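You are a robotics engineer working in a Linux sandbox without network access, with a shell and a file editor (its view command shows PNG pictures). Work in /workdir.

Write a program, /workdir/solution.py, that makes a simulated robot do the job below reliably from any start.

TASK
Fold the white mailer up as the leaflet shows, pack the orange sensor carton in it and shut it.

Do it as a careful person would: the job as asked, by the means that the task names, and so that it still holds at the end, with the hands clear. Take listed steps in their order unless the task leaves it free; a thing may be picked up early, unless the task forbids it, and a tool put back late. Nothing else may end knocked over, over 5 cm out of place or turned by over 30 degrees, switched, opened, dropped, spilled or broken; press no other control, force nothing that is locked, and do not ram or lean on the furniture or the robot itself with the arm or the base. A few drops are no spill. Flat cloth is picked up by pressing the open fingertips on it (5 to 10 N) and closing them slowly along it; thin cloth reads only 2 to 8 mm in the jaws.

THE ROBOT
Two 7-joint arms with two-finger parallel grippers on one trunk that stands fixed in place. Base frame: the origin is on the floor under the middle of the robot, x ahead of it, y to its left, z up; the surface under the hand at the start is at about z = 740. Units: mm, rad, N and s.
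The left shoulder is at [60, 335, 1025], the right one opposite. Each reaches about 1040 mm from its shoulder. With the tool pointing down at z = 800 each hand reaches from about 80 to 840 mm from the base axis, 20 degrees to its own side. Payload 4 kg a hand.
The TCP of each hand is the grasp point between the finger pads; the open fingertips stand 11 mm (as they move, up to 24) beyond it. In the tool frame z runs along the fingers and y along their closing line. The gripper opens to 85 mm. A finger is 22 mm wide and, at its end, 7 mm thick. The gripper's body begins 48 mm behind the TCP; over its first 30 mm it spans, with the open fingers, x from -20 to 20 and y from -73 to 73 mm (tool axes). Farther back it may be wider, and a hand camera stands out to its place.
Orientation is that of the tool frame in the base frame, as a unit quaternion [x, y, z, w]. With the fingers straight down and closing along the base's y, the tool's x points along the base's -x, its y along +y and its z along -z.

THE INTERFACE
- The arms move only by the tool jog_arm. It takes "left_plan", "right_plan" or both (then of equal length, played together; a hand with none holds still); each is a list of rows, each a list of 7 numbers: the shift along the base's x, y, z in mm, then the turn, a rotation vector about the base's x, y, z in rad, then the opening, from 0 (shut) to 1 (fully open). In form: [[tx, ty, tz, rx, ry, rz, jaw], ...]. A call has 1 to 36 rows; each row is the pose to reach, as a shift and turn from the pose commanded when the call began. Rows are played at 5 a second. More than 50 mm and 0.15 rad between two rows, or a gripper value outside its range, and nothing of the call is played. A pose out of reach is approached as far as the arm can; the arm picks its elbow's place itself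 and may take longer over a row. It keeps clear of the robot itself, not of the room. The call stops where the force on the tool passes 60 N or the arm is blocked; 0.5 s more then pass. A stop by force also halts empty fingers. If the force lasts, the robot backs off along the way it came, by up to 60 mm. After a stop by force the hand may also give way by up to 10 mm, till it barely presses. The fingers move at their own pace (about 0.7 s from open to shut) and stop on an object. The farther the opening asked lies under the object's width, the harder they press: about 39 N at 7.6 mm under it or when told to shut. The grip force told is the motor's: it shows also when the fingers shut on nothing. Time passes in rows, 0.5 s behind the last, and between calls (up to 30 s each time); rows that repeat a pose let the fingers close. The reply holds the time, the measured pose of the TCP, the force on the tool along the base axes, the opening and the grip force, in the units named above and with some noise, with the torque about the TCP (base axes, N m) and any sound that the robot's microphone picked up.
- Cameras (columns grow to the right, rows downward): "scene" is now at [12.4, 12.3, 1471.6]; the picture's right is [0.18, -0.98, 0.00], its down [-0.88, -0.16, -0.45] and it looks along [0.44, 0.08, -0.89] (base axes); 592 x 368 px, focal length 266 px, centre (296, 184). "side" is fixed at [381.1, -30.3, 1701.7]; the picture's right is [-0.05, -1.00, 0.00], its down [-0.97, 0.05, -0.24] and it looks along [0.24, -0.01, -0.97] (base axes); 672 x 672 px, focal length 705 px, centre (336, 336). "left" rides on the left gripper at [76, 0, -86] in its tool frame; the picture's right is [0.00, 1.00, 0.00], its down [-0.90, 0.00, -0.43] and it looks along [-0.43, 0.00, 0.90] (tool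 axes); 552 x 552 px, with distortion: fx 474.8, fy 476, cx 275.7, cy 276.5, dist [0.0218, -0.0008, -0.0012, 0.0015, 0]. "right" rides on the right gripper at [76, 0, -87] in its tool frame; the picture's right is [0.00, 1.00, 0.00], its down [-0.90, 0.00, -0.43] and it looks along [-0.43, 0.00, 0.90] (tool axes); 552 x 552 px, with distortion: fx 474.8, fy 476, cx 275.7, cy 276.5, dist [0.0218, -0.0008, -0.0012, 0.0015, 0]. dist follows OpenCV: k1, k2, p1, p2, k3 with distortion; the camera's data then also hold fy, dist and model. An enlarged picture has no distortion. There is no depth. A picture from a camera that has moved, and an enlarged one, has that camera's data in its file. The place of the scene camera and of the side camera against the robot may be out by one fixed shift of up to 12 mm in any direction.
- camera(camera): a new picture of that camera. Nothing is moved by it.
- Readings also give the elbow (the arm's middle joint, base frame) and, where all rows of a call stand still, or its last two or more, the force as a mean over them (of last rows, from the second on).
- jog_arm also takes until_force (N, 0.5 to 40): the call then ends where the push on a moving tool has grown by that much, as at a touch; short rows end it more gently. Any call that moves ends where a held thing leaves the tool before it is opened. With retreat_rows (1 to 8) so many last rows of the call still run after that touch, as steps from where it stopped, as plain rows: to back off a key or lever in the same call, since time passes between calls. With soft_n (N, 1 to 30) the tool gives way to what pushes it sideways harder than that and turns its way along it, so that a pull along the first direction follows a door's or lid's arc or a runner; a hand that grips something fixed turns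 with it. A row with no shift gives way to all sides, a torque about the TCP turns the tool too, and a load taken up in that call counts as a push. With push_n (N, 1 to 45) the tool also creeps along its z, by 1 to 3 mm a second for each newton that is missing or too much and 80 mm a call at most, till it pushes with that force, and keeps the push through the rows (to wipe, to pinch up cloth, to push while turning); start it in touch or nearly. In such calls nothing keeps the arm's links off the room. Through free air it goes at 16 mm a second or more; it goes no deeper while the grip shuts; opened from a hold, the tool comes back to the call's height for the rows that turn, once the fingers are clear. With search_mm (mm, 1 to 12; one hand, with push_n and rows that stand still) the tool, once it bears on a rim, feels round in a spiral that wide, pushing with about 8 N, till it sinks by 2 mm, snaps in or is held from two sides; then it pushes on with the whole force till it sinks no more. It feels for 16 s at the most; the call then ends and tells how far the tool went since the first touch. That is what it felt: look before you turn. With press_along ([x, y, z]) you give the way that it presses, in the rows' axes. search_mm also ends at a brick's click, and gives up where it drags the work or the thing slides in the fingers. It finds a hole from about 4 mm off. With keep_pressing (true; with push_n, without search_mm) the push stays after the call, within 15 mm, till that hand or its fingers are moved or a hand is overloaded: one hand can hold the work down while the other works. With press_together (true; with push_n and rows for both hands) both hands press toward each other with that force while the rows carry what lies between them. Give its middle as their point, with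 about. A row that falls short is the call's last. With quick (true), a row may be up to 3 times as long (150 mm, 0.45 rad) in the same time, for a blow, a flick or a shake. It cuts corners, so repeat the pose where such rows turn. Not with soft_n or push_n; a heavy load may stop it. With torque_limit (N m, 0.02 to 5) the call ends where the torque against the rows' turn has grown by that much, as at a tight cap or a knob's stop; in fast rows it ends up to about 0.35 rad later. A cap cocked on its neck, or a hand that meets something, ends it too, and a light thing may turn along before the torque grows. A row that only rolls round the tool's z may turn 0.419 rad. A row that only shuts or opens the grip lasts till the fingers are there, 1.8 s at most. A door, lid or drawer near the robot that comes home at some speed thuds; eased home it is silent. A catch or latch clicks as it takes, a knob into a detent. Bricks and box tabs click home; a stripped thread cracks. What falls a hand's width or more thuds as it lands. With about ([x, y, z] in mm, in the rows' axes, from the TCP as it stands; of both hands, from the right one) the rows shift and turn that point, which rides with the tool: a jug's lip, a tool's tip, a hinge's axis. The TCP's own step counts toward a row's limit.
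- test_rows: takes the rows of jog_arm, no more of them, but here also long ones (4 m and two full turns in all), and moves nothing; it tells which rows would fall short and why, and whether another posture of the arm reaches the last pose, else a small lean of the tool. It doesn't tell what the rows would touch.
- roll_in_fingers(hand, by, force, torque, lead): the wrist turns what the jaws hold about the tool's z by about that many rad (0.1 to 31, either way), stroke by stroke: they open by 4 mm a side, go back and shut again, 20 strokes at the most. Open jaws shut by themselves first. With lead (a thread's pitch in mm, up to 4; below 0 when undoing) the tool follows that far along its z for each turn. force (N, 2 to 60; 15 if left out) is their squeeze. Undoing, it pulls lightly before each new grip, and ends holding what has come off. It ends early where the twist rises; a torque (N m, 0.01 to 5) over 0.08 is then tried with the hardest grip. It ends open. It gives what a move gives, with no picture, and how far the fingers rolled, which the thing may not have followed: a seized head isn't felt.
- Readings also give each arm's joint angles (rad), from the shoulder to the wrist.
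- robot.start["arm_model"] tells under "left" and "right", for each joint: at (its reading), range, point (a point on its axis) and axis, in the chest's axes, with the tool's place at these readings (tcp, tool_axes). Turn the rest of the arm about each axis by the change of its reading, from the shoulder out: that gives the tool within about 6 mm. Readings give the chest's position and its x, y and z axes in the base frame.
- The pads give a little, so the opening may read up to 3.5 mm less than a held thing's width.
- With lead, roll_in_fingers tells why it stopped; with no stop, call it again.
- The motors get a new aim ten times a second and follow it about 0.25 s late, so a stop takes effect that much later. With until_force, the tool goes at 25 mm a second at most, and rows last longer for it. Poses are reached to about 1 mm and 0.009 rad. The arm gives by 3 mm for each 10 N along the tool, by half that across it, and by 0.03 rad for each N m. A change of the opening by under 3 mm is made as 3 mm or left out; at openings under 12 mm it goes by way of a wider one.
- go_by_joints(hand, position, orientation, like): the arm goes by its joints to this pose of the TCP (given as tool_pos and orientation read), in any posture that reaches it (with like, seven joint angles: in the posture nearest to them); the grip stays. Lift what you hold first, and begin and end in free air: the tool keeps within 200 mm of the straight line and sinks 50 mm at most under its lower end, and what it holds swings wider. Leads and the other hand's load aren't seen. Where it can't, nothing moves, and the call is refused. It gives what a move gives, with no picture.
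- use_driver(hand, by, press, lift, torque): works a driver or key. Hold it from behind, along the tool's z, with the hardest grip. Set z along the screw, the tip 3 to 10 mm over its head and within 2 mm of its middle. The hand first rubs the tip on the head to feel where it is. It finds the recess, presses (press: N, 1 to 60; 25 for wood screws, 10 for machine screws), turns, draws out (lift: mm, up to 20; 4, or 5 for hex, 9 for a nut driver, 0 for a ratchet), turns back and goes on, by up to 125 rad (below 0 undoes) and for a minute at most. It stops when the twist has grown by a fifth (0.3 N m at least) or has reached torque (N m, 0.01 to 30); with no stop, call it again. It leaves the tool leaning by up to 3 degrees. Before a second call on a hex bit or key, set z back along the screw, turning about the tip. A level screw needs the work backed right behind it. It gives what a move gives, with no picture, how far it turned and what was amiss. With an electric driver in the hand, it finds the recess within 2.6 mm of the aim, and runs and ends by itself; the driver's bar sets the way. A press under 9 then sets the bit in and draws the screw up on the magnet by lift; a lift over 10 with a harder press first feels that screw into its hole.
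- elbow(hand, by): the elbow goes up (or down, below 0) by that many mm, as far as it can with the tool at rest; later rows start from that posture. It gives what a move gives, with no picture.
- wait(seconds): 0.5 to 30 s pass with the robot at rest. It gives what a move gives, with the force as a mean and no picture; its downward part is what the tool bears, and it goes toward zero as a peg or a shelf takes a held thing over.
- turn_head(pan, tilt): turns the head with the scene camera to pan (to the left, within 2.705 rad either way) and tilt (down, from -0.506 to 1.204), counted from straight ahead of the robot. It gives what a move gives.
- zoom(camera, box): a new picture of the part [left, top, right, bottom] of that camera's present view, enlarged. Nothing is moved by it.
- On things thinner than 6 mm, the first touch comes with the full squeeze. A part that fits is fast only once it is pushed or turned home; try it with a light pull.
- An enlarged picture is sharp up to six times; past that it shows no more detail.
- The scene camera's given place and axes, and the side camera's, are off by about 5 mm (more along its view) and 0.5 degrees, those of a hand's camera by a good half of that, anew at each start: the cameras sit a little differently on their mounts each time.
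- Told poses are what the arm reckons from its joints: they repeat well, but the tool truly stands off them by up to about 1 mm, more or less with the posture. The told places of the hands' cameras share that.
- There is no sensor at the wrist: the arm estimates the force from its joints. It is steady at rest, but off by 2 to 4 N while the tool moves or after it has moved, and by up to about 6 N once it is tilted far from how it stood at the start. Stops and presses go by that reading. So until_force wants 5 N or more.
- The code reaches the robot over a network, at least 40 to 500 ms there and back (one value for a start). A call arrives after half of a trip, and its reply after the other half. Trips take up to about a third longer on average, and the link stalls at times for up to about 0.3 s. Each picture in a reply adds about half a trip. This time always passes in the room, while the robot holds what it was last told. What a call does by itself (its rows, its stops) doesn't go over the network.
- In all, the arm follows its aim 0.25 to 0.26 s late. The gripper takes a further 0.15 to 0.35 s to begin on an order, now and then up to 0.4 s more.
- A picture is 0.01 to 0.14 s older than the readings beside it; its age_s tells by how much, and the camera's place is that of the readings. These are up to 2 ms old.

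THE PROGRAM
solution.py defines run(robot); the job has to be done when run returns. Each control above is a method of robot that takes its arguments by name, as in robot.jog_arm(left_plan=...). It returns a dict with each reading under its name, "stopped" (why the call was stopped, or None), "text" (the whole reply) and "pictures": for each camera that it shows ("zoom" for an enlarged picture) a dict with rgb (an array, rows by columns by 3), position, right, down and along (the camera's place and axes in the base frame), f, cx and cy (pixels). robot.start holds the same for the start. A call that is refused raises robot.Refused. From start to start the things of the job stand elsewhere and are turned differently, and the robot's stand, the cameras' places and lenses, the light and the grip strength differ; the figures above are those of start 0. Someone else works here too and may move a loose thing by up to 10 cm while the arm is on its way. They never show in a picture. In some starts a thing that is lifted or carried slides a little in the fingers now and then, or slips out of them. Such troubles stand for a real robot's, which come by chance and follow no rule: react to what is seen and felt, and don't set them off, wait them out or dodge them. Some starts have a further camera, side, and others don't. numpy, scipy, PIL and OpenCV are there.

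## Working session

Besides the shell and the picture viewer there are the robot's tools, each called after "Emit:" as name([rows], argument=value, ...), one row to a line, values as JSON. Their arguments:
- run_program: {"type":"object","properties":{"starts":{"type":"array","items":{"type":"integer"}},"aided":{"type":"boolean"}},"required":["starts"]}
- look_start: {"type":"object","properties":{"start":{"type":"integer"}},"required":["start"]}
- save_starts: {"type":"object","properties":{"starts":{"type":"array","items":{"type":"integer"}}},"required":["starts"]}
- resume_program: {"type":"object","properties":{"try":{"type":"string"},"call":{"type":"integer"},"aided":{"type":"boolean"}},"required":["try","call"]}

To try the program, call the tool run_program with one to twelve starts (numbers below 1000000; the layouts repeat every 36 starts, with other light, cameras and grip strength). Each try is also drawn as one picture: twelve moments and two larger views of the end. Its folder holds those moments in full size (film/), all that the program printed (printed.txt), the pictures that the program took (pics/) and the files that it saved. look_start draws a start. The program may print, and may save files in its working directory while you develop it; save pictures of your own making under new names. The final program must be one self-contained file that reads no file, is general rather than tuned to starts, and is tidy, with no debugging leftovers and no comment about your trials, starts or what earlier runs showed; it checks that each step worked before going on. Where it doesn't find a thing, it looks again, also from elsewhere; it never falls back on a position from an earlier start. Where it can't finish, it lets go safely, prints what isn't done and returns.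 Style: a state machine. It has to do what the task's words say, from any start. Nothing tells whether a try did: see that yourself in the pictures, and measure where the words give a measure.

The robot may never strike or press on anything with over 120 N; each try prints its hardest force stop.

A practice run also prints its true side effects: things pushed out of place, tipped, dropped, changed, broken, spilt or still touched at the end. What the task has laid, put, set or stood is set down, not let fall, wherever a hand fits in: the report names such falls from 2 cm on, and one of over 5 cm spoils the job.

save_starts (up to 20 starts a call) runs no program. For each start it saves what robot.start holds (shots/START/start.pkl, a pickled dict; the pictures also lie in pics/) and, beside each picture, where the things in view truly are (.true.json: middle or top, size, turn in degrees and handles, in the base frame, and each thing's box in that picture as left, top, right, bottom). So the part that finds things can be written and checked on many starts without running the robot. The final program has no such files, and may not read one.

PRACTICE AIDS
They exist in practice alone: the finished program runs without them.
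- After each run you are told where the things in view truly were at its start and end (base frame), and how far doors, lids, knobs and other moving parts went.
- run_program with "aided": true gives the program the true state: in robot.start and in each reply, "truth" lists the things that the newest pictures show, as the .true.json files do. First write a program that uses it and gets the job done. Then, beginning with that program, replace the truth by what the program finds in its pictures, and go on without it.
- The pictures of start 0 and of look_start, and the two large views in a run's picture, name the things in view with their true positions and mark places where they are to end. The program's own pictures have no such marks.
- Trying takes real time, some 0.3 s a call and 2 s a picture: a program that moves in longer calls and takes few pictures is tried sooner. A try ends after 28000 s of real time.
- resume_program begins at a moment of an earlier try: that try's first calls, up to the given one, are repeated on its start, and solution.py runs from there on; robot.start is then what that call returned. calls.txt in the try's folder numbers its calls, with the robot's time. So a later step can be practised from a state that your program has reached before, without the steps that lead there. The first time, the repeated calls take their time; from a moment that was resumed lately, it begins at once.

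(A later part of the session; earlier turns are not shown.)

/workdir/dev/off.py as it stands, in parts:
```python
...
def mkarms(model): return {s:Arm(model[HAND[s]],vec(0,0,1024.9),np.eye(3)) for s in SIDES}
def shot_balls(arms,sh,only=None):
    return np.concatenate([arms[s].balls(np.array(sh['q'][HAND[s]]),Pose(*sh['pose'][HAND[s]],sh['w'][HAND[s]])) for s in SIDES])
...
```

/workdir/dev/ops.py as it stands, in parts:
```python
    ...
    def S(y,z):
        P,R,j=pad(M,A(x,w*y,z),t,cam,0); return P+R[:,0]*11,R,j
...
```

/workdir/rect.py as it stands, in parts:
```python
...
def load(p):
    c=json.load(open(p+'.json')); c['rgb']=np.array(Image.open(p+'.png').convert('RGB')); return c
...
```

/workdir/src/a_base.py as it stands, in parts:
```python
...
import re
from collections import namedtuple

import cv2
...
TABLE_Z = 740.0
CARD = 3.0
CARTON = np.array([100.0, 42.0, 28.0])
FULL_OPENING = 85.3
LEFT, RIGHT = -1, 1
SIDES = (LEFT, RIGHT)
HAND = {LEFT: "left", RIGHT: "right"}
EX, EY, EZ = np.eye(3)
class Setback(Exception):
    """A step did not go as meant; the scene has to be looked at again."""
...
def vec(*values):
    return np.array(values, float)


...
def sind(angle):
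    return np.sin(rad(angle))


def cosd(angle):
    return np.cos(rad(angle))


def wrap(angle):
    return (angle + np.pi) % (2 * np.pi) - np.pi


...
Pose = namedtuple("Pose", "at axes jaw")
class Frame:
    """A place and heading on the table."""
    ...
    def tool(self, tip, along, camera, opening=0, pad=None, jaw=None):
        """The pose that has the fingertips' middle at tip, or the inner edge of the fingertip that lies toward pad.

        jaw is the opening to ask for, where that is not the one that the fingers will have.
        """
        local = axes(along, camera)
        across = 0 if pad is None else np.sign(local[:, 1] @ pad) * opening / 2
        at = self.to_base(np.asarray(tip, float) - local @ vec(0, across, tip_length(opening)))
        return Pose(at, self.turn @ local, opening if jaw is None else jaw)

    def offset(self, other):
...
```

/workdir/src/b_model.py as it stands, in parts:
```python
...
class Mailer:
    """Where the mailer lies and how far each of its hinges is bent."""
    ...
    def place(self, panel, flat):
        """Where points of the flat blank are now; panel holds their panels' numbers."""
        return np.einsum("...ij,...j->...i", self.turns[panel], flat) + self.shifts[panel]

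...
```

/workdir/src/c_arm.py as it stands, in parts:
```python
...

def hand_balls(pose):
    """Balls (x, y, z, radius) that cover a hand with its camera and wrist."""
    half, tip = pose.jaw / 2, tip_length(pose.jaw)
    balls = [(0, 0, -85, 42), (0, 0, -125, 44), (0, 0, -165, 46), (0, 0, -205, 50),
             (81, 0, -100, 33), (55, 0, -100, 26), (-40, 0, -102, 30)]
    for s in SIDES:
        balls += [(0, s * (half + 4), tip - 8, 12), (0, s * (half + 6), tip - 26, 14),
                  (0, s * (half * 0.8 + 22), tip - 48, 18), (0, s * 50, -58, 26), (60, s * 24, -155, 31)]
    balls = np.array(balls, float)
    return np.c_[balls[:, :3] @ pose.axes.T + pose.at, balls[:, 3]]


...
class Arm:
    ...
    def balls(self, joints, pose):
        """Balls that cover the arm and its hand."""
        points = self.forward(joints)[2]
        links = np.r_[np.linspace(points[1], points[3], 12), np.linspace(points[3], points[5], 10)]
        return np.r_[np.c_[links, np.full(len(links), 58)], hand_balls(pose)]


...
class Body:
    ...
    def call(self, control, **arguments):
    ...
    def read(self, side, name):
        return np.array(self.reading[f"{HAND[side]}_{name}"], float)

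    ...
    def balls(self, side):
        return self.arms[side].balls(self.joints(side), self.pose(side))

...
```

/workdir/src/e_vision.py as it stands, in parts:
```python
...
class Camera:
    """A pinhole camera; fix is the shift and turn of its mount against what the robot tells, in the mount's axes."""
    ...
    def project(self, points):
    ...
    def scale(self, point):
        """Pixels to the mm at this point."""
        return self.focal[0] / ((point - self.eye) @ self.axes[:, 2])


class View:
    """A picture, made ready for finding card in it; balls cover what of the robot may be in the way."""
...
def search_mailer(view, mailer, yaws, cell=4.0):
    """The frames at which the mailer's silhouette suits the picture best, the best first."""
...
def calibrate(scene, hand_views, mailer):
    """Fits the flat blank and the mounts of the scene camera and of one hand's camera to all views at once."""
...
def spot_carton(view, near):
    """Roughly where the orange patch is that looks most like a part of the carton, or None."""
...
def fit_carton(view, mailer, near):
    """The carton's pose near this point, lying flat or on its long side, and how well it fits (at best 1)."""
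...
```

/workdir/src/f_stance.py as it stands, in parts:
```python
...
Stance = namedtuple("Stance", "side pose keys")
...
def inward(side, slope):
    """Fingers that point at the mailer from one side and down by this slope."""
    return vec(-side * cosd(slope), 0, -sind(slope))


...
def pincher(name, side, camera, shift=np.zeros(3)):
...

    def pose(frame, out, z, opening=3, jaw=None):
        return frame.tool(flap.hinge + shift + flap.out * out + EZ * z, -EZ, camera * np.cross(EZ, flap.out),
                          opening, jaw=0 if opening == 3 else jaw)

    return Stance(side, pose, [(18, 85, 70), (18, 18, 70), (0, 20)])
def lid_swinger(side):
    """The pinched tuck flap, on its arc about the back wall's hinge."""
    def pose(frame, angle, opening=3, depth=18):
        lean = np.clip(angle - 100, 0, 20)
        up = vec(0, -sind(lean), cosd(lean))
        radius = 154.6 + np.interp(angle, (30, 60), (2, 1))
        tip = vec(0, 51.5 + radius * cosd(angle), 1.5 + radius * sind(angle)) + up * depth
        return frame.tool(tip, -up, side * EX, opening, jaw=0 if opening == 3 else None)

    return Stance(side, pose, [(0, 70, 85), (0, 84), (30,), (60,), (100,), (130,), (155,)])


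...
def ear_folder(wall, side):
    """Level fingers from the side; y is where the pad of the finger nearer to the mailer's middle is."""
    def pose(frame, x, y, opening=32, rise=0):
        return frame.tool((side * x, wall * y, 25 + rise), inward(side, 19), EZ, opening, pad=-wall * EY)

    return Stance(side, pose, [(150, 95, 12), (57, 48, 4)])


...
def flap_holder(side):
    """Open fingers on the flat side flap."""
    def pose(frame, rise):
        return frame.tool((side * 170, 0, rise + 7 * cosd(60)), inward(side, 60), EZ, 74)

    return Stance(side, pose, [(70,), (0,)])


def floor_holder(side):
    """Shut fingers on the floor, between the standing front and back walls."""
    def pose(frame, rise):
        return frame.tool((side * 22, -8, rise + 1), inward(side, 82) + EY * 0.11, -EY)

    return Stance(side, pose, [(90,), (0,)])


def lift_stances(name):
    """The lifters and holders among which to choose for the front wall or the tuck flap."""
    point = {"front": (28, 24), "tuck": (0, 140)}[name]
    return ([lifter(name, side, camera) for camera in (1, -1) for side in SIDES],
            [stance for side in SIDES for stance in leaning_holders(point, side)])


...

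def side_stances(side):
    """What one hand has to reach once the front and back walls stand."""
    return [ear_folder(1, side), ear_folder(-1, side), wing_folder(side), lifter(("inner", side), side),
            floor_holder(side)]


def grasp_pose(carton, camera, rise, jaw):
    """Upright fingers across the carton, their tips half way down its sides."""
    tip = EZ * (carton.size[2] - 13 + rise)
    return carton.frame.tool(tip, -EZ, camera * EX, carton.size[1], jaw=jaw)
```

```bash
cd /workdir; python3 - <<'E'
import pickle,numpy as np
d=pickle.load(open('data/survey_14.pkl','rb'))
for sh in d['shots']:
    print(sh['tag'],sh['pic']['rgb'].shape,sh['pic']['f'],sh['pic']['cx'],sh['pic']['cy'],list(sh['pic']), np.round(sh['q']['left'],2), np.round(sh['q']['right'],2))
print(d['shots'][0]['T'].keys())
E
cat t1.py | head -50; cat dev/kin.py; cat runs/050_start14/calls.txt | cut -c1-200; head -c 1500 runs/050_start14/printed.txt; cat runs/048_start0/printed.txt | cut -c1-170
```

```text
scene (368, 592, 3) 278.0 296.0 184.0 ['position', 'right', 'down', 'along', 'f', 'cx', 'cy', 'age_s', 'rgb'] [-0.3  -0.04 -0.15  1.92 -0.    1.26  0.16] [-0.84 -0.03 -0.66  1.9  -0.02  1.26  0.18]
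map (368, 592, 3) 467.1 297.7 196.6 ['position', 'right', 'down', 'along', 'f', 'cx', 'cy', 'age_s', 'rgb'] [-0.3  -0.04 -0.15  1.92 -0.    1.26  0.16] [-0.84 -0.03 -0.66  1.9  -0.02  1.26  0.18]
blank (368, 592, 3) 938.5 172.8 297.1 ['position', 'right', 'down', 'along', 'f', 'cx', 'cy', 'age_s', 'rgb'] [-0.3  -0.04 -0.15  1.92 -0.    1.26  0.16] [-0.84 -0.03 -0.66  1.9  -0.02  1.26  0.18]
carton (368, 592, 3) 2005.8 537.7 122.7 ['position', 'right', 'down', 'along', 'f', 'cx', 'cy', 'age_s', 'rgb'] [-0.3  -0.04 -0.15  1.92 -0.    1.26  0.16] [-0.84 -0.03 -0.66  1.9  -0.02  1.26  0.18]
right (552, 552, 3) 474.8 275.7 276.5 ['position', 'right', 'down', 'along', 'f', 'cx', 'cy', 'fy', 'dist', 'model', 'age_s', 'rgb'] [-0.3  -0.04 -0.15  1.92 -0.    1.26  0.16] [ 0.09  0.79 -0.35  1.04  0.25  1.35 -1.96]
right (552, 552, 3) 474.8 275.7 276.5 ['position', 'right', 'down', 'along', 'f', 'cx', 'cy', 'fy', 'dist', 'model', 'age_s', 'rgb'] [-0.3  -0.04 -0.15  1.92 -0.    1.26  0.16] [ 0.17  1.06 -0.58  0.53  0.49  1.63 -0.46]
right (552, 552, 3) 474.8 275.7 276.5 ['position', 'right', 'down', 'along', 'f', 'cx', 'cy', 'fy', 'dist', 'model', 'age_s', 'rgb'] [-0.3  -0.04 -0.15  1.92 -0.    1.26  0.16] [ 0.16  1.   -0.87  0.81  0.7   1.55  0.83]
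blank (368, 592, 3) 938.5 172.8 297.1 ['position', 'right', 'down', 'along', 'f', 'cx', 'cy', 'age_s', 'rgb'] [-0.3  -0.04 -0.15  1.92 -0.    1.26  0.16] [-0.85 -0.04 -0.66  1.91 -0.03  1.25  0.19]
dict_keys(['white mailer', 'orange sensor carton', 'inside', 'tuck flap', 'lid', 'right lid wing', 'right inner wall', 'right wall top', 'right front ear', 'left lid wing', 'back wall', 'right back ear', 'right outer wall', 'left back ear', 'mailer leaflet', 'front wall'])
exec(open('dev/off.py').read())
maps=pickle.load(open('data/maps.pkl','rb')); s=4
st,v=start_view(s,True); mp,cp,td=maps[s]; t=Table.__new__(Table); t.__dict__.update(td)
P=Planner(mkarms(st['arm_model']),t)
F=Frame(440,-60,rad(-90))
for s in SIDES:
  a=P.arms[s]
  for w in (ear_folder(s),wing_folder(s)):
    for k in w.keys:
        p=w.pose(F,*k); q=a.reach(p,P.posture[s]); print(s,k,round(a.slack(p)),q,None if q is None else a.forward(q)[2][3].round())
def skew(a): return np.array([[0,-a[2],a[1]],[a[2],0,-a[0]],[-a[1],a[0],0]])
class Chain:
    def __init__(s,m,chest=(0,0,1024.9)):
        s.q0=np.array(m['at']); s.lim=np.array(m['range']); s.pt=np.array(m['point'])+chest
        s.ax=np.array([unit(a) for a in m['axis']]); s.tcp=np.array(m['tcp'])+chest
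        u,_,v=np.linalg.svd(np.array(m['tool_axes']).T); s.R0=u@v
        s.K=[skew(a) for a in s.ax]; s.K2=[k@k for k in s.K]
    def fk(s,q):
        R=np.eye(3); t=np.zeros(3); P=np.empty((7,3)); X=np.empty((7,3)); d=q-s.q0
        for i in range(7):
            P[i]=R@s.pt[i]+t; X[i]=R@s.ax[i]
            R=R@(np.eye(3)+np.sin(d[i])*s.K[i]+(1-np.cos(d[i]))*s.K2[i]); t=P[i]-R@s.pt[i]
        return R@s.tcp+t,R@s.R0,P,X
    def ik(s,p,R,q,n=60,pull=0.1):
        q=np.array(q,float); mid=s.lim.mean(1); half=(s.lim[:,1]-s.lim[:,0])/2
        for i in range(n):
            a,B,P,X=s.fk(q); e=np.r_[(p-a)/300,cv2.Rodrigues(R@B.T)[0].ravel()]
            if np.abs(e).max()<1e-3 and (i>8 or not pull): break
            J=np.r_[np.cross(X,a-P).T/300,X.T]; Ji=J.T@np.linalg.inv(J@J.T+1e-3*np.eye(6))
            g=-((q-mid)/half)**7*pull
            dq=Ji@e+(np.eye(7)-Ji@J)@g; dq*=min(1,0.4/np.abs(dq).max())
            q=np.clip(q+dq,s.lim[:,0],s.lim[:,1])
        return q,np.abs(e).max()<5e-3
    def margin(s,q): return np.minimum(q-s.lim[:,0],s.lim[:,1]-q)
def solve(C,p,R,q):
    """posture near q's elbow, with the wrist roll in range"""
    best=None
    for j7 in(q[6],0,-1.8,1.8):
        g=np.array(q,float); g[6]=j7; s,ok=C.ik(p,R,g,n=80)
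        if ok:
            c=np.abs(s-q)[:6].sum()*0.3-min(C.margin(s).min(),0.4)*5
            if best is None or c<best[0]: best=(c,s)
    return None if best is None else best[1]
def route(b,h,w,n=8):
    C=b.C[h]; q=np.array(b.last[h+'_joint angles']); s=solve(C,w[0],w[1],q)
    if s is None: raise RuntimeError(f'no ik {h} {w[0]}')
    p=b.cmd[h][0]
    return [(p+(w[0]-p)*t,C.fk(q+(s-q)*t)[1],w[2]) for t in np.arange(1,n)/n]+[w]
def travel(b,**W):
    if not hasattr(b,'C'): b.C={h:Chain(b.r.start['arm_model'][h]) for h in('left','right')}
    for h in W: b.cmd[h]=b.meas(h)
    b.go(**{h:route(b,h,w) for h,w in W.items()},step=45,turn=0.145)
    for h in W: b.cmd[h]=b.meas(h)
1 5.1 s jog_arm
2 6.3 s jog_arm
3 7.8 s turn_head
4 8.1 s camera
5 8.6 s zoom
6 9.0 s zoom
7 9.5 s zoom
8 13.7 s jog_arm
9 14.0 s camera
10 18.1 s jog_arm
11 18.5 s camera
12 22.6 s jog_arm
13 22.9 s camera
14 27.0 s jog_arm
15 27.3 s zoom
[]  0.31, 0.06]
right_gripper_width: 34.3
right_grip_force: 0.0
right_joint angles: [-0.838, -0.03, -0.661, 1.902, -0.017, 1.262, 0.18]
right_elbow: [44.0, -322.1, 1444.9]
chest position: [-0.0, 0.1, 1024.7]
chest axes: [[1.0, 0.0, 0.0], [0.0, 1.0, 0.0], [0.0, 0.0, 1.0]]
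head pan, tilt: [-0.002, 1.018]
27.0
757 bear L(0 2 0|29.9) R(-2 -2 23|3.2) bw=89 fw=90 liw=88 low=90 lwt=91 lid=6 riw=86 row=90 rwt=94 tf=-14 @452,-81,742 -92 t0
771 grip L(0 2 2|42.0) R(-1 -3 21|3.2) bw=89 fw=90 liw=88 low=90 lwt=91 lid=6 riw=86 row=90 rwt=94 tf=-14 @453,-81,742 -92 t0
777 above L(1 1 -2|42.0) R(-2 -4 24|3.2) bw=90 fw=90 liw=88 low=90 lwt=91 lid=6 riw=86 row=90 rwt=94 tf=-14 @453,-81,742 -92 t0
779 low L(-2 2 -1|42.0) R(-2 -2 22|3.2) bw=88 fw=90 liw=88 low=90 lwt=91 lid=-8 riw=86 row=90 rwt=94 @453,-81,741 -92 t0
780 down L(-1 2 0|42.0) R(-1 -2 22|3.2) bw=87 fw=90 liw=88 low=90 lwt=91 lid=-9 riw=86 row=90 rwt=94 @453,-81,741 -92 t0
785 out [452.0, -70.0, 757.0] L(-0 -1 1|50.5) R(-2 -2 21|3.2) bw=89 fw=90 liw=88 lwt=91 riw=86 row=90 rwt=94 tf=-12 @453,-80,742 -92 t0
798 lid hold L(2 0 1|3.2) R(-1 -2 22|3.2) fw=90 liw=88 low=90 lwt=91 riw=86 row=90 rwt=94 tf=-12 @454,-80,742 -92 t0
811 77 L(-0 4 3|3.2) R(3 -5 -1|33.6) bw=90 liw=88 low=90 lwt=91 riw=86 rlw=92 row=90 rwt=94 tf=-12 @453,-79,742 -93 t0
813 54 L(0 5 3|2.9) R(0 -5 -1|20.9) bw=90 liw=88 low=90 lwt=91 riw=86 rlw=142 row=90 rwt=94 tf=-12 @455,-79,742 -92 t0
815 pinch L(0 4 2|2.9) R(0 -5 1|6.7) bw=90 liw=88 low=90 lwt=91 riw=86 rlw=172 row=90 rwt=94 tf=-12 @454,-80,741 -92 t0
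825 77 L(3 4 2|32.5) R(0 -4 1|7.2) bw=90 liw=88 llw=93 low=90 lwt=91 riw=86 rlw=172 row=90 rwt=94 tf=-12 @452,-82,741 -90 t0
826 54 L(0 5 2|20.9) R(1 -2 -1|6.7) bw=90 liw=88 llw=143 low=90 lwt=91 riw=86 rlw=172 row=90 rwt=94 tf=-12 @454,-81,742 -92 t0
828 pinch L(-0 4 1|6.7) R(-0 -3 -0|6.7) bw=90 liw=88 llw=172 low=90 lwt=91 riw=86 rlw=172 row=90 rwt=94 tf=-12 @453,-80,741 -92 t0
831 wing free L(-0 2 0|6.7) R(2 1 -1|34.5) bw=90 liw=88 llw=172 low=90 lwt=91 riw=86 rlw=103 row=90 rwt=94 tf=-12 @454,-81,741 -92 t0
842 30 L(-3 2 3|7.5) R(3 -0 2|0.0) bw=90 fw=90 liw=88 llw=172 low=90 lwt=91 riw=86 rlw=103 rwt=94 tf=35 @451,-89,749 -93 t5
844 60 L(-5 2 3|8.1) R(5 -3 5|0.0) bw=90 fw=90 liw=88 llw=172 low=90 lwt=91 lid=2 riw=86 rlw=103 rwt=94 tf=58 @449,-87,749 -95 t5
845 90 L(-1 2 -3|7.2) R(2 1 5|0.0) bw=90 fw=90 liw=88 llw=172 low=90 lwt=91 riw=86 rlw=103 rwt=94 tf=87 @454,-78,742 -93 t0
846 108 L(-1 2 -4|7.2) R(0 -1 7|0.0) bw=90 fw=90 liw=88 llw=172 low=90 lwt=91 riw=86 rlw=103 rwt=94 tf=106 @455,-77,742 -92 t0
848 free L(-0 2 1|7.2) R(-0 -0 -0|0.0) bw=90 fw=90 liw=88 llw=172 low=90 lwt=91 lid=-2 riw=86 rlw=103 rwt=94 tf=52 @455,-79,743 -92 t1
852 wing free L(-0 2 1|34.5) R(-1 -0 -1|0.0) bw=90 fw=90 liw=88 llw=104 low=90 lwt=91 riw=86 rlw=103 rwt=94 tf=52 @457,-80,741 -93 t0
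853 bent L(-0 2 1|34.5) R(-1 -0 -1|0.0) bw=90 fw=90 liw=88 llw=104 low=90 lwt=91 riw=86 rlw=103 rwt=94 tf=52 @457,-80,741 -93 t0
862 bear L(-3 3 22|68.4) R(-2 0 1|62.1) bw=90 fw=90 liw=88 llw=104 low=90 lwt=91 riw=86 rlw=103 rwt=94 tf=52 @457,-80,741 -93 t0
864 (3, 55) L(-5 4 24|67.9) R(1 -1 1|62.1) bw=90 fw=90 liw=88 llw=104 low=90 lwt=91 lid=4 riw=86 rlw=103 rwt=94 tf=53 @457,-80,741 -93 t0
866 (6, 70) L(-5 4 24|67.9) R(2 -2 4|62.1) bw=90 fw=90 liw=88 llw=104 low=90 lwt=91 lid=7 riw=86 rlw=103 rwt=94 tf=65 @457,-80,741 -93 t0
867 (12, 85) L(-4 4 24|67.9) R(0 -2 4|62.1) bw=91 fw=90 liw=88 llw=103 low=90 lwt=91 lid=13 riw=86 rlw=103 rwt=94 tf=81 @457,-80,741 -93 t0
868 (25, 95) L(-4 4 24|67.9) R(-0 -3 5|62.3) bw=91 fw=90 liw=88 llw=103 low=90 lwt=91 lid=26 riw=86 rlw=103 rwt=94 tf=92 @457,-80,741 -93 t0
870 (40, 104) L(-4 4 24|67.9) R(-3 -2 6|62.3) bw=91 fw=90 liw=88 llw=103 low=90 lwt=91 lid=43 riw=86 rlw=103 row=90 rwt=94 tf=100 @457,-80,741 -93 t0
871 (52, 110) L(-4 4 24|67.6) R(-4 -2 6|62.9) bw=91 fw=90 liw=88 llw=103 low=90 lwt=91 lid=56 riw=86 rlw=103 rwt=94 tf=104 @458,-80,741 -92 t0
873 (62, 113) L(-3 4 24|67.6) R(-5 -2 12|63.5) bw=90 fw=90 liw=88 llw=103 low=90 lwt=91 lid=62 riw=86 rlw=103 rwt=93 tf=103 @458,-80,741 -92 t0
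874 (-41, 70, 62) L(-3 4 24|67.6) R(-4 -1 14|64.1) bw=90 fw=90 liw=88 llw=103 low=90 lwt=91 lid=62 riw=86 rlw=103 rwt=93 tf=103 @458,-80,741 -92 t0
875 (-46, 65, 65) L(-3 4 24|67.6) R(-1 -3 22|65.2) bw=90 fw=90 liw=88 llw=103 low=90 lwt=91 lid=62 riw=86 rlw=103 rwt=93 tf=103 @458,-80,741 -92 t0
876 (-54, 61, 70) L(-3 3 24|67.6) R(3 -4 23|73.9) bw=91 fw=89 liw=88 llw=103 low=90 lwt=91 lid=61 riw=86 rlw=103 rwt=93 tf=97 @458,-80,741 -92 t0
878 (-56, 56, 70) L(-3 4 23|67.6) R(4 -4 31|74.8) bw=91 fw=89 liw=88 llw=103 low=90 lwt=91 lid=61 riw=86 rlw=103 rwt=93 tf=97 @458,-80,741 -92 t0
878 (-56, 53, 70) L(-3 3 23|67.6) R(4 -5 37|76.0) bw=91 fw=89 liw=88 llw=103 low=90 lwt=91 lid=61 riw=86 rlw=103 rwt=93 tf=97 @458,-80,741 -92 t0
  (left the tool) 2 3
887 free L(-3 4 24|67.6) R(0 1 1|69.3) bw=91 fw=89 liw=88 llw=103 low=90 lwt=91 lid=41 riw=86 rlw=103 rwt=93 tf=62 @458,-80,741 -93 t0
  (left the tool) 2 5
900 end L(0 2 1|30.4) R(-1 1 1|29.9) llw=103 low=90 lwt=91 lid=35 riw=86 rlw=103 row=90 rwt=93 tf=59 @458,-95,741 -94 t0
```

```bash
cd /workdir; cat v1.py v2.py; sed -n 1,12p runs/049_start0/calls.txt; ls runs/049_start0 runs/049_start0/pics | head -30
```

```text
import pickle,cv2,numpy as np,sys
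s=sys.argv[1]
d=pickle.load(open(f'data/survey_{s}.pkl','rb'))
ims=[]
for sh in d['shots']:
    p=sh['pic']; print(sh['tag'],p['rgb'].shape,round(p['f']),np.round(p['position']),[k for k in p if k!='rgb'])
    im=np.zeros((552,672,3),np.uint8); a=p['rgb'][:552,:672]; im[:a.shape[0],:a.shape[1]]=a; ims.append(im)
while len(ims)%3: ims.append(ims[0]*0)
cv2.imwrite('pics/v.png',np.vstack([np.hstack(ims[i:i+3]) for i in range(0,len(ims),3)])[...,::-1])
print(d['shots'][-1]['T'])
import pickle,cv2,numpy as np,sys
rows=[]
for s in (4,20,24,25,33):
    d=pickle.load(open(f'data/survey_{s}.pkl','rb')); S=d['shots']
    ims=[S[1]['pic']['rgb'],S[2]['pic']['rgb'],cv2.resize(S[5]['pic']['rgb'],(368,368),interpolation=cv2.INTER_AREA)]
    rows.append(np.hstack(ims))
cv2.imwrite('pics/v.png',np.vstack(rows)[...,::-1])
1 1.1 s wait
2 5.0 s jog_arm
3 8.7 s jog_arm
4 12.1 s jog_arm
5 14.0 s jog_arm
6 15.4 s jog_arm
7 16.6 s wait
8 21.4 s jog_arm
9 23.1 s jog_arm
10 24.8 s jog_arm
11 26.0 s jog_arm
12 27.0 s jog_arm
runs/049_start0:
calls.txt
film
film.png
pics
printed.txt
solution.py

runs/049_start0/pics:
442_scene.json
442_scene.png
443_zoom.json
443_zoom.png
```

```bash
cd /workdir; python3 - <<'E'
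import re
def sub(f,a,b,n=1):
    s=open(f).read(); assert a in s,(f,a); open(f,'w').write(s.replace(a,b) if n==0 else s.replace(a,b,n))
sub('src/a_base.py','''from collections import namedtuple
''','''from collections import Counter, namedtuple
from enum import Enum
''')
sub('src/a_base.py','''FULL_OPENING = 85.3
''','''FULL_OPENING = 85.3
PINCH = CARD  # the opening of fingers that are told to shut on the card
''')
sub('src/a_base.py','''        return Pose(at, self.turn @ local, opening if jaw is None else jaw)
''','''        if jaw is None:
            jaw = 0 if opening == PINCH else opening
        return Pose(at, self.turn @ local, jaw)
''')
f='src/f_stance.py'
sub(f,'''    def pose(frame, out, z, opening=3, jaw=None):
        return frame.tool(flap.hinge + shift + flap.out * out + EZ * z, -EZ, camera * np.cross(EZ, flap.out),
                          opening, jaw=0 if opening == 3 else jaw)
''','''    def pose(frame, out, z, opening=PINCH):
        return frame.tool(flap.hinge + shift + flap.out * out + EZ * z, -EZ, camera * np.cross(EZ, flap.out), opening)
''')
sub(f,'''    def pose(frame, angle, opening=3, depth=18):
        lean = np.clip(angle - 100, 0, 20)
        up = vec(0, -sind(lean), cosd(lean))
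        radius = 154.6 + np.interp(angle, (30, 60), (2, 1))
        tip = vec(0, 51.5 + radius * cosd(angle), 1.5 + radius * sind(angle)) + up * depth
        return frame.tool(tip, -up, side * EX, opening, jaw=0 if opening == 3 else None)

    return Stance(side, pose, [(0, 70, 85), (0, 84), (30,), (60,), (100,), (130,), (155,)])
''','''    def pose(frame, angle, opening=PINCH, depth=18, out=0):
        lean = np.clip(angle - 100, 0, 20)
        up = vec(0, -sind(lean), cosd(lean))
        radius = 154.6 + np.interp(angle, (0, 5, 30, 60), (0, 2, 2, 1))
        tip = vec(0, 51.5 + radius * cosd(angle) + out, 1.5 + radius * sind(angle)) + up * depth
        return frame.tool(tip, -up, side * EX, opening)

    return Stance(side, pose, [(0, 70, 85, 18), (0, 70, 18, 18), (30,), (60,), (100,), (130,), (155,)])
''')
sub(f,'''def lift_stances(name):''','''def wall_holder(side, x=55, slope=77):
    """Fingers astride the standing front wall, leaning toward their own arm."""
    def pose(frame, z, opening=PINCH):
        return frame.tool((side * x, -51.5, z), inward(side, slope), side * EX, opening)

    return Stance(side, pose, [(110, 30), (32,)])


def ridge_holder(side):
    """Open fingers on the ridge of a finished side wall."""
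    def pose(frame, rise):
        return frame.tool((side * 95, -5, 56.5 + rise), inward(side, 68), side * EX, 66)

    return Stance(side, pose, [(70,), (0,)])


def ridge_presser(side):
    """The flat end of the shut fingers across a side wall's ridge."""
    def pose(frame, x, z):
        return frame.tool((side * x, -10, z), vec(0, 0.21, -1), side * EX)

    return Stance(side, pose, [(185, 130), (78, 48)])


def wall_roller(side):
    """Upright fingers that take a side wall between them; x is where the inner finger's pad is."""
    def pose(frame, x, z, opening=44, jaw=None):
        return frame.tool((side * x, -12, z), -EZ, -EY, opening, pad=-side * EX, jaw=jaw)

    return Stance(side, pose, [(185, 125), (185, 60), (56, 26)])


def on_tuck(lid, tuck, radius):
    """Where a fingertip is that touches the outside of the tuck flap, with the back wall upright."""
    return vec(0, 51.5 - 99.6 * sind(lid) - radius * sind(lid + tuck) + 5 * cosd(lid + tuck),
               53 + 99.6 * cosd(lid) + radius * cosd(lid + tuck) + 5 * sind(lid + tuck))


def tuck_bender(side):
    """The shut fingers' tips, upright."""
    def pose(frame, y, z):
        return frame.tool((0, y, z), -EZ, side * EX)

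    return Stance(side, pose, [(90, 235), (15, 145)])


def lid_shutter(side):
    """Upright open fingers: the front one guides the tuck flap, the rear one presses the lid; y is the front pad's."""
    def pose(frame, y, z, opening=62):
        return frame.tool((0, y, z), -EZ, side * EX, opening, pad=-EY)

    return Stance(side, pose, [(60, 190), (-56, 53, 70)])


def lift_stances(name):''')
sub(f,'''def side_stances(side):''','''def ear_stances(side):
    folders = [ear_folder(wall, side) for wall in (-1, 1)]
    return [folders[1]], [flap_holder(-side), floor_holder(-side)]


def side_stances(side):''')
sub(f,'''    folders = [ear_folder(wall, side) for wall in (-1, 1)]
    return [folders[1]], [flap_holder(-side), floor_holder(-side)]''','''    return [ear_folder(1, side)], [flap_holder(-side), floor_holder(-side)]''')
sub(f,'''def grasp_pose(carton, camera, rise, jaw):''','''def grasp_pose(carton, camera, rise, jaw=None):''')
sub(f,'''    return carton.frame.tool(tip, -EZ, camera * EX, carton.size[1], jaw=jaw)''','''    return carton.frame.tool(tip, -EZ, camera * EX, carton.size[1], jaw=jaw or carton.size[1] - 5)''')
E
cat > src/e_watch.py <<'E'
class Eyes:
    """Finds the mailer and the carton, mostly with the head's camera."""

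    TILT = 1.02
    TABLE = vec((150, 0, TABLE_Z), (1050, 0, TABLE_Z), (520, -540, TABLE_Z), (520, 540, TABLE_Z))

    def __init__(self, body):
        self.body, self.wide, self.fix = body, None, np.zeros(6)

    def turn(self, pan):
        self.body.call("turn_head", pan=pan, tilt=self.TILT)
        self.wide = Camera(self.body.call("camera", camera="scene")["pictures"]["scene"])

    def view(self, points, border=0):
        """An enlarged view of these points and a border in mm."""
        pixels = self.wide.project(points)
        border *= self.wide.scale(points.mean(0))
        low = np.clip(pixels.min(0) - border, 0, self.wide.size - 40)
        high = np.clip(pixels.max(0) + border, low + 30, self.wide.size)
        picture = self.body.call("zoom", camera="scene", box=[int(v) for v in (*low, *high)])["pictures"]["zoom"]
        return View(Camera(picture, self.fix), np.r_[self.body.balls(LEFT), self.body.balls(RIGHT)])

    def hand_view(self, side):
        pose = self.body.pose(side)
        picture = self.body.call("camera", camera=HAND[side])["pictures"][HAND[side]]
        return View(Camera(picture, mount=pose.axes), hand_balls(pose)[FINGER_BALLS])

    def blank(self):
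        """The flat blank, wherever it lies."""
        for pan in (0, 0.35, -0.35):
            self.turn(pan)
            score, frame = search_mailer(self.view(self.TABLE), Mailer(Frame(500, 0, 0)), rad(np.arange(0, 360, 6)))
            if score > 0.4:
                return Mailer(frame)
        raise Setback("the flat mailer is not to be seen")

    def mailer(self, expected, hinges=()):
        """The mailer as it is now; the named hinges may be bent otherwise than expected."""
        raise NotImplementedError

    def carton(self, mailer, near):
        """The carton on the table, sought first near this point and then everywhere."""
        for attempt in range(2):
            if attempt or near is None:
                near = spot_carton(self.view(self.TABLE), mailer.frame.origin if near is None else near)
            if near is not None:
                carton, quality = fit_carton(self.view(near[None], 110), mailer, near)
                if quality > 0.55:
                    return carton
        raise Setback("the carton is not to be seen")
E
python3 - <<'E'
def sub(f,a,b,n=1):
    s=open(f).read(); assert a in s,(f,a); open(f,'w').write(s.replace(a,b,n))
sub('/workdir/src/c_arm.py','''def hand_balls(pose):''','''FINGER_BALLS = [7, 8, 9, 12, 13, 14]


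def hand_balls(pose):''')
E
cat > t1.py <<'E'
exec(open('dev/off.py').read())
for s in (4,14,20,24,25,33):
    d=pickle.load(open(f'data/survey_{s}.pkl','rb')); arms=mkarms(d['model']); S=d['shots']
    V=lambda sh,fix=np.zeros(6):View(Camera(sh['pic'],fix),shot_balls(arms,sh))
    t0=time.time(); sc,fr=search_mailer(V(S[1]),Mailer(Frame(500,0,0)),rad(np.arange(0,360,6))); t1=time.time()
    hv=[View(Camera(sh['pic'],mount=sh['pose']['right'][1]),hand_balls(Pose(*sh['pose']['right'],85))[FINGER_BALLS]) for sh in S[4:7]]
    fix,m,share=calibrate(V(S[7]),hv,Mailer(fr)); T=S[7]['T']['white mailer']
    near=spot_carton(V(S[1]),fr.origin); t2=time.time(); c,q=fit_carton(V(S[3],fix),m,near)
    print(s,'score %.2f'%sc,fr.place,'share %.2f'%share,m.frame.place[:2],deg(wrap(m.frame.yaw)).round(1),T['centre'],T['yaw'],'carton %.2f'%q,c.frame.place,S[3]['T']['orange sensor carton']['centre'],'t %.1f %.1f %.1f'%(t1-t0,t2-t1,time.time()-t2))
E
OMP_NUM_THREADS=1 python3 t1.py
```

```text
4 score 0.83 [ 476.   -156.      3.25] share 0.98 [ 471.25 -151.47] -173.5 [471.0, -152.0, 741.0] -173.0 carton 0.79 [678.57 132.09   2.8 ] [677.0, 131.0, 754.0] t 0.4 0.3 1.0
14 score 0.86 [676.   -92.     2.51] share 0.99 [671.34 -84.1 ] 142.1 [671.0, -85.0, 741.0] 142.0 carton 0.80 [449.93 100.62   0.48] [450.0, 100.0, 754.0] t 0.4 0.3 0.8
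20 score 0.89 [480.   -76.     2.93] share 0.98 [478.66 -85.62] 169.4 [480.0, -85.0, 741.0] 169.0 carton 0.79 [574.19  75.28   0.31] [577.0, 75.0, 754.0] t 0.4 0.3 0.8
24 score 0.87 [544.    -8.     1.15] share 0.99 [539.36   4.51] 66.2 [539.0, 4.0, 741.0] 66.0 carton 0.75 [444.4  228.78   2.85] [444.0, 228.0, 754.0] t 0.4 0.3 0.8
25 score 0.79 [ 652.   -176.      5.24] share 0.98 [ 634.42 -166.58] -59.6 [635.0, -168.0, 741.0] -59.0 carton 0.75 [518.32 165.25   2.17] [518.0, 163.0, 754.0] t 0.4 0.3 0.9
33 score 0.84 [ 364.   -176.      4.08] share 0.98 [ 358.16 -179.95] -128.9 [359.0, -180.0, 742.0] -129.0 carton 0.79 [534.   153.99   0.72] [536.0, 152.0, 754.0] t 0.4 0.3 0.8
```

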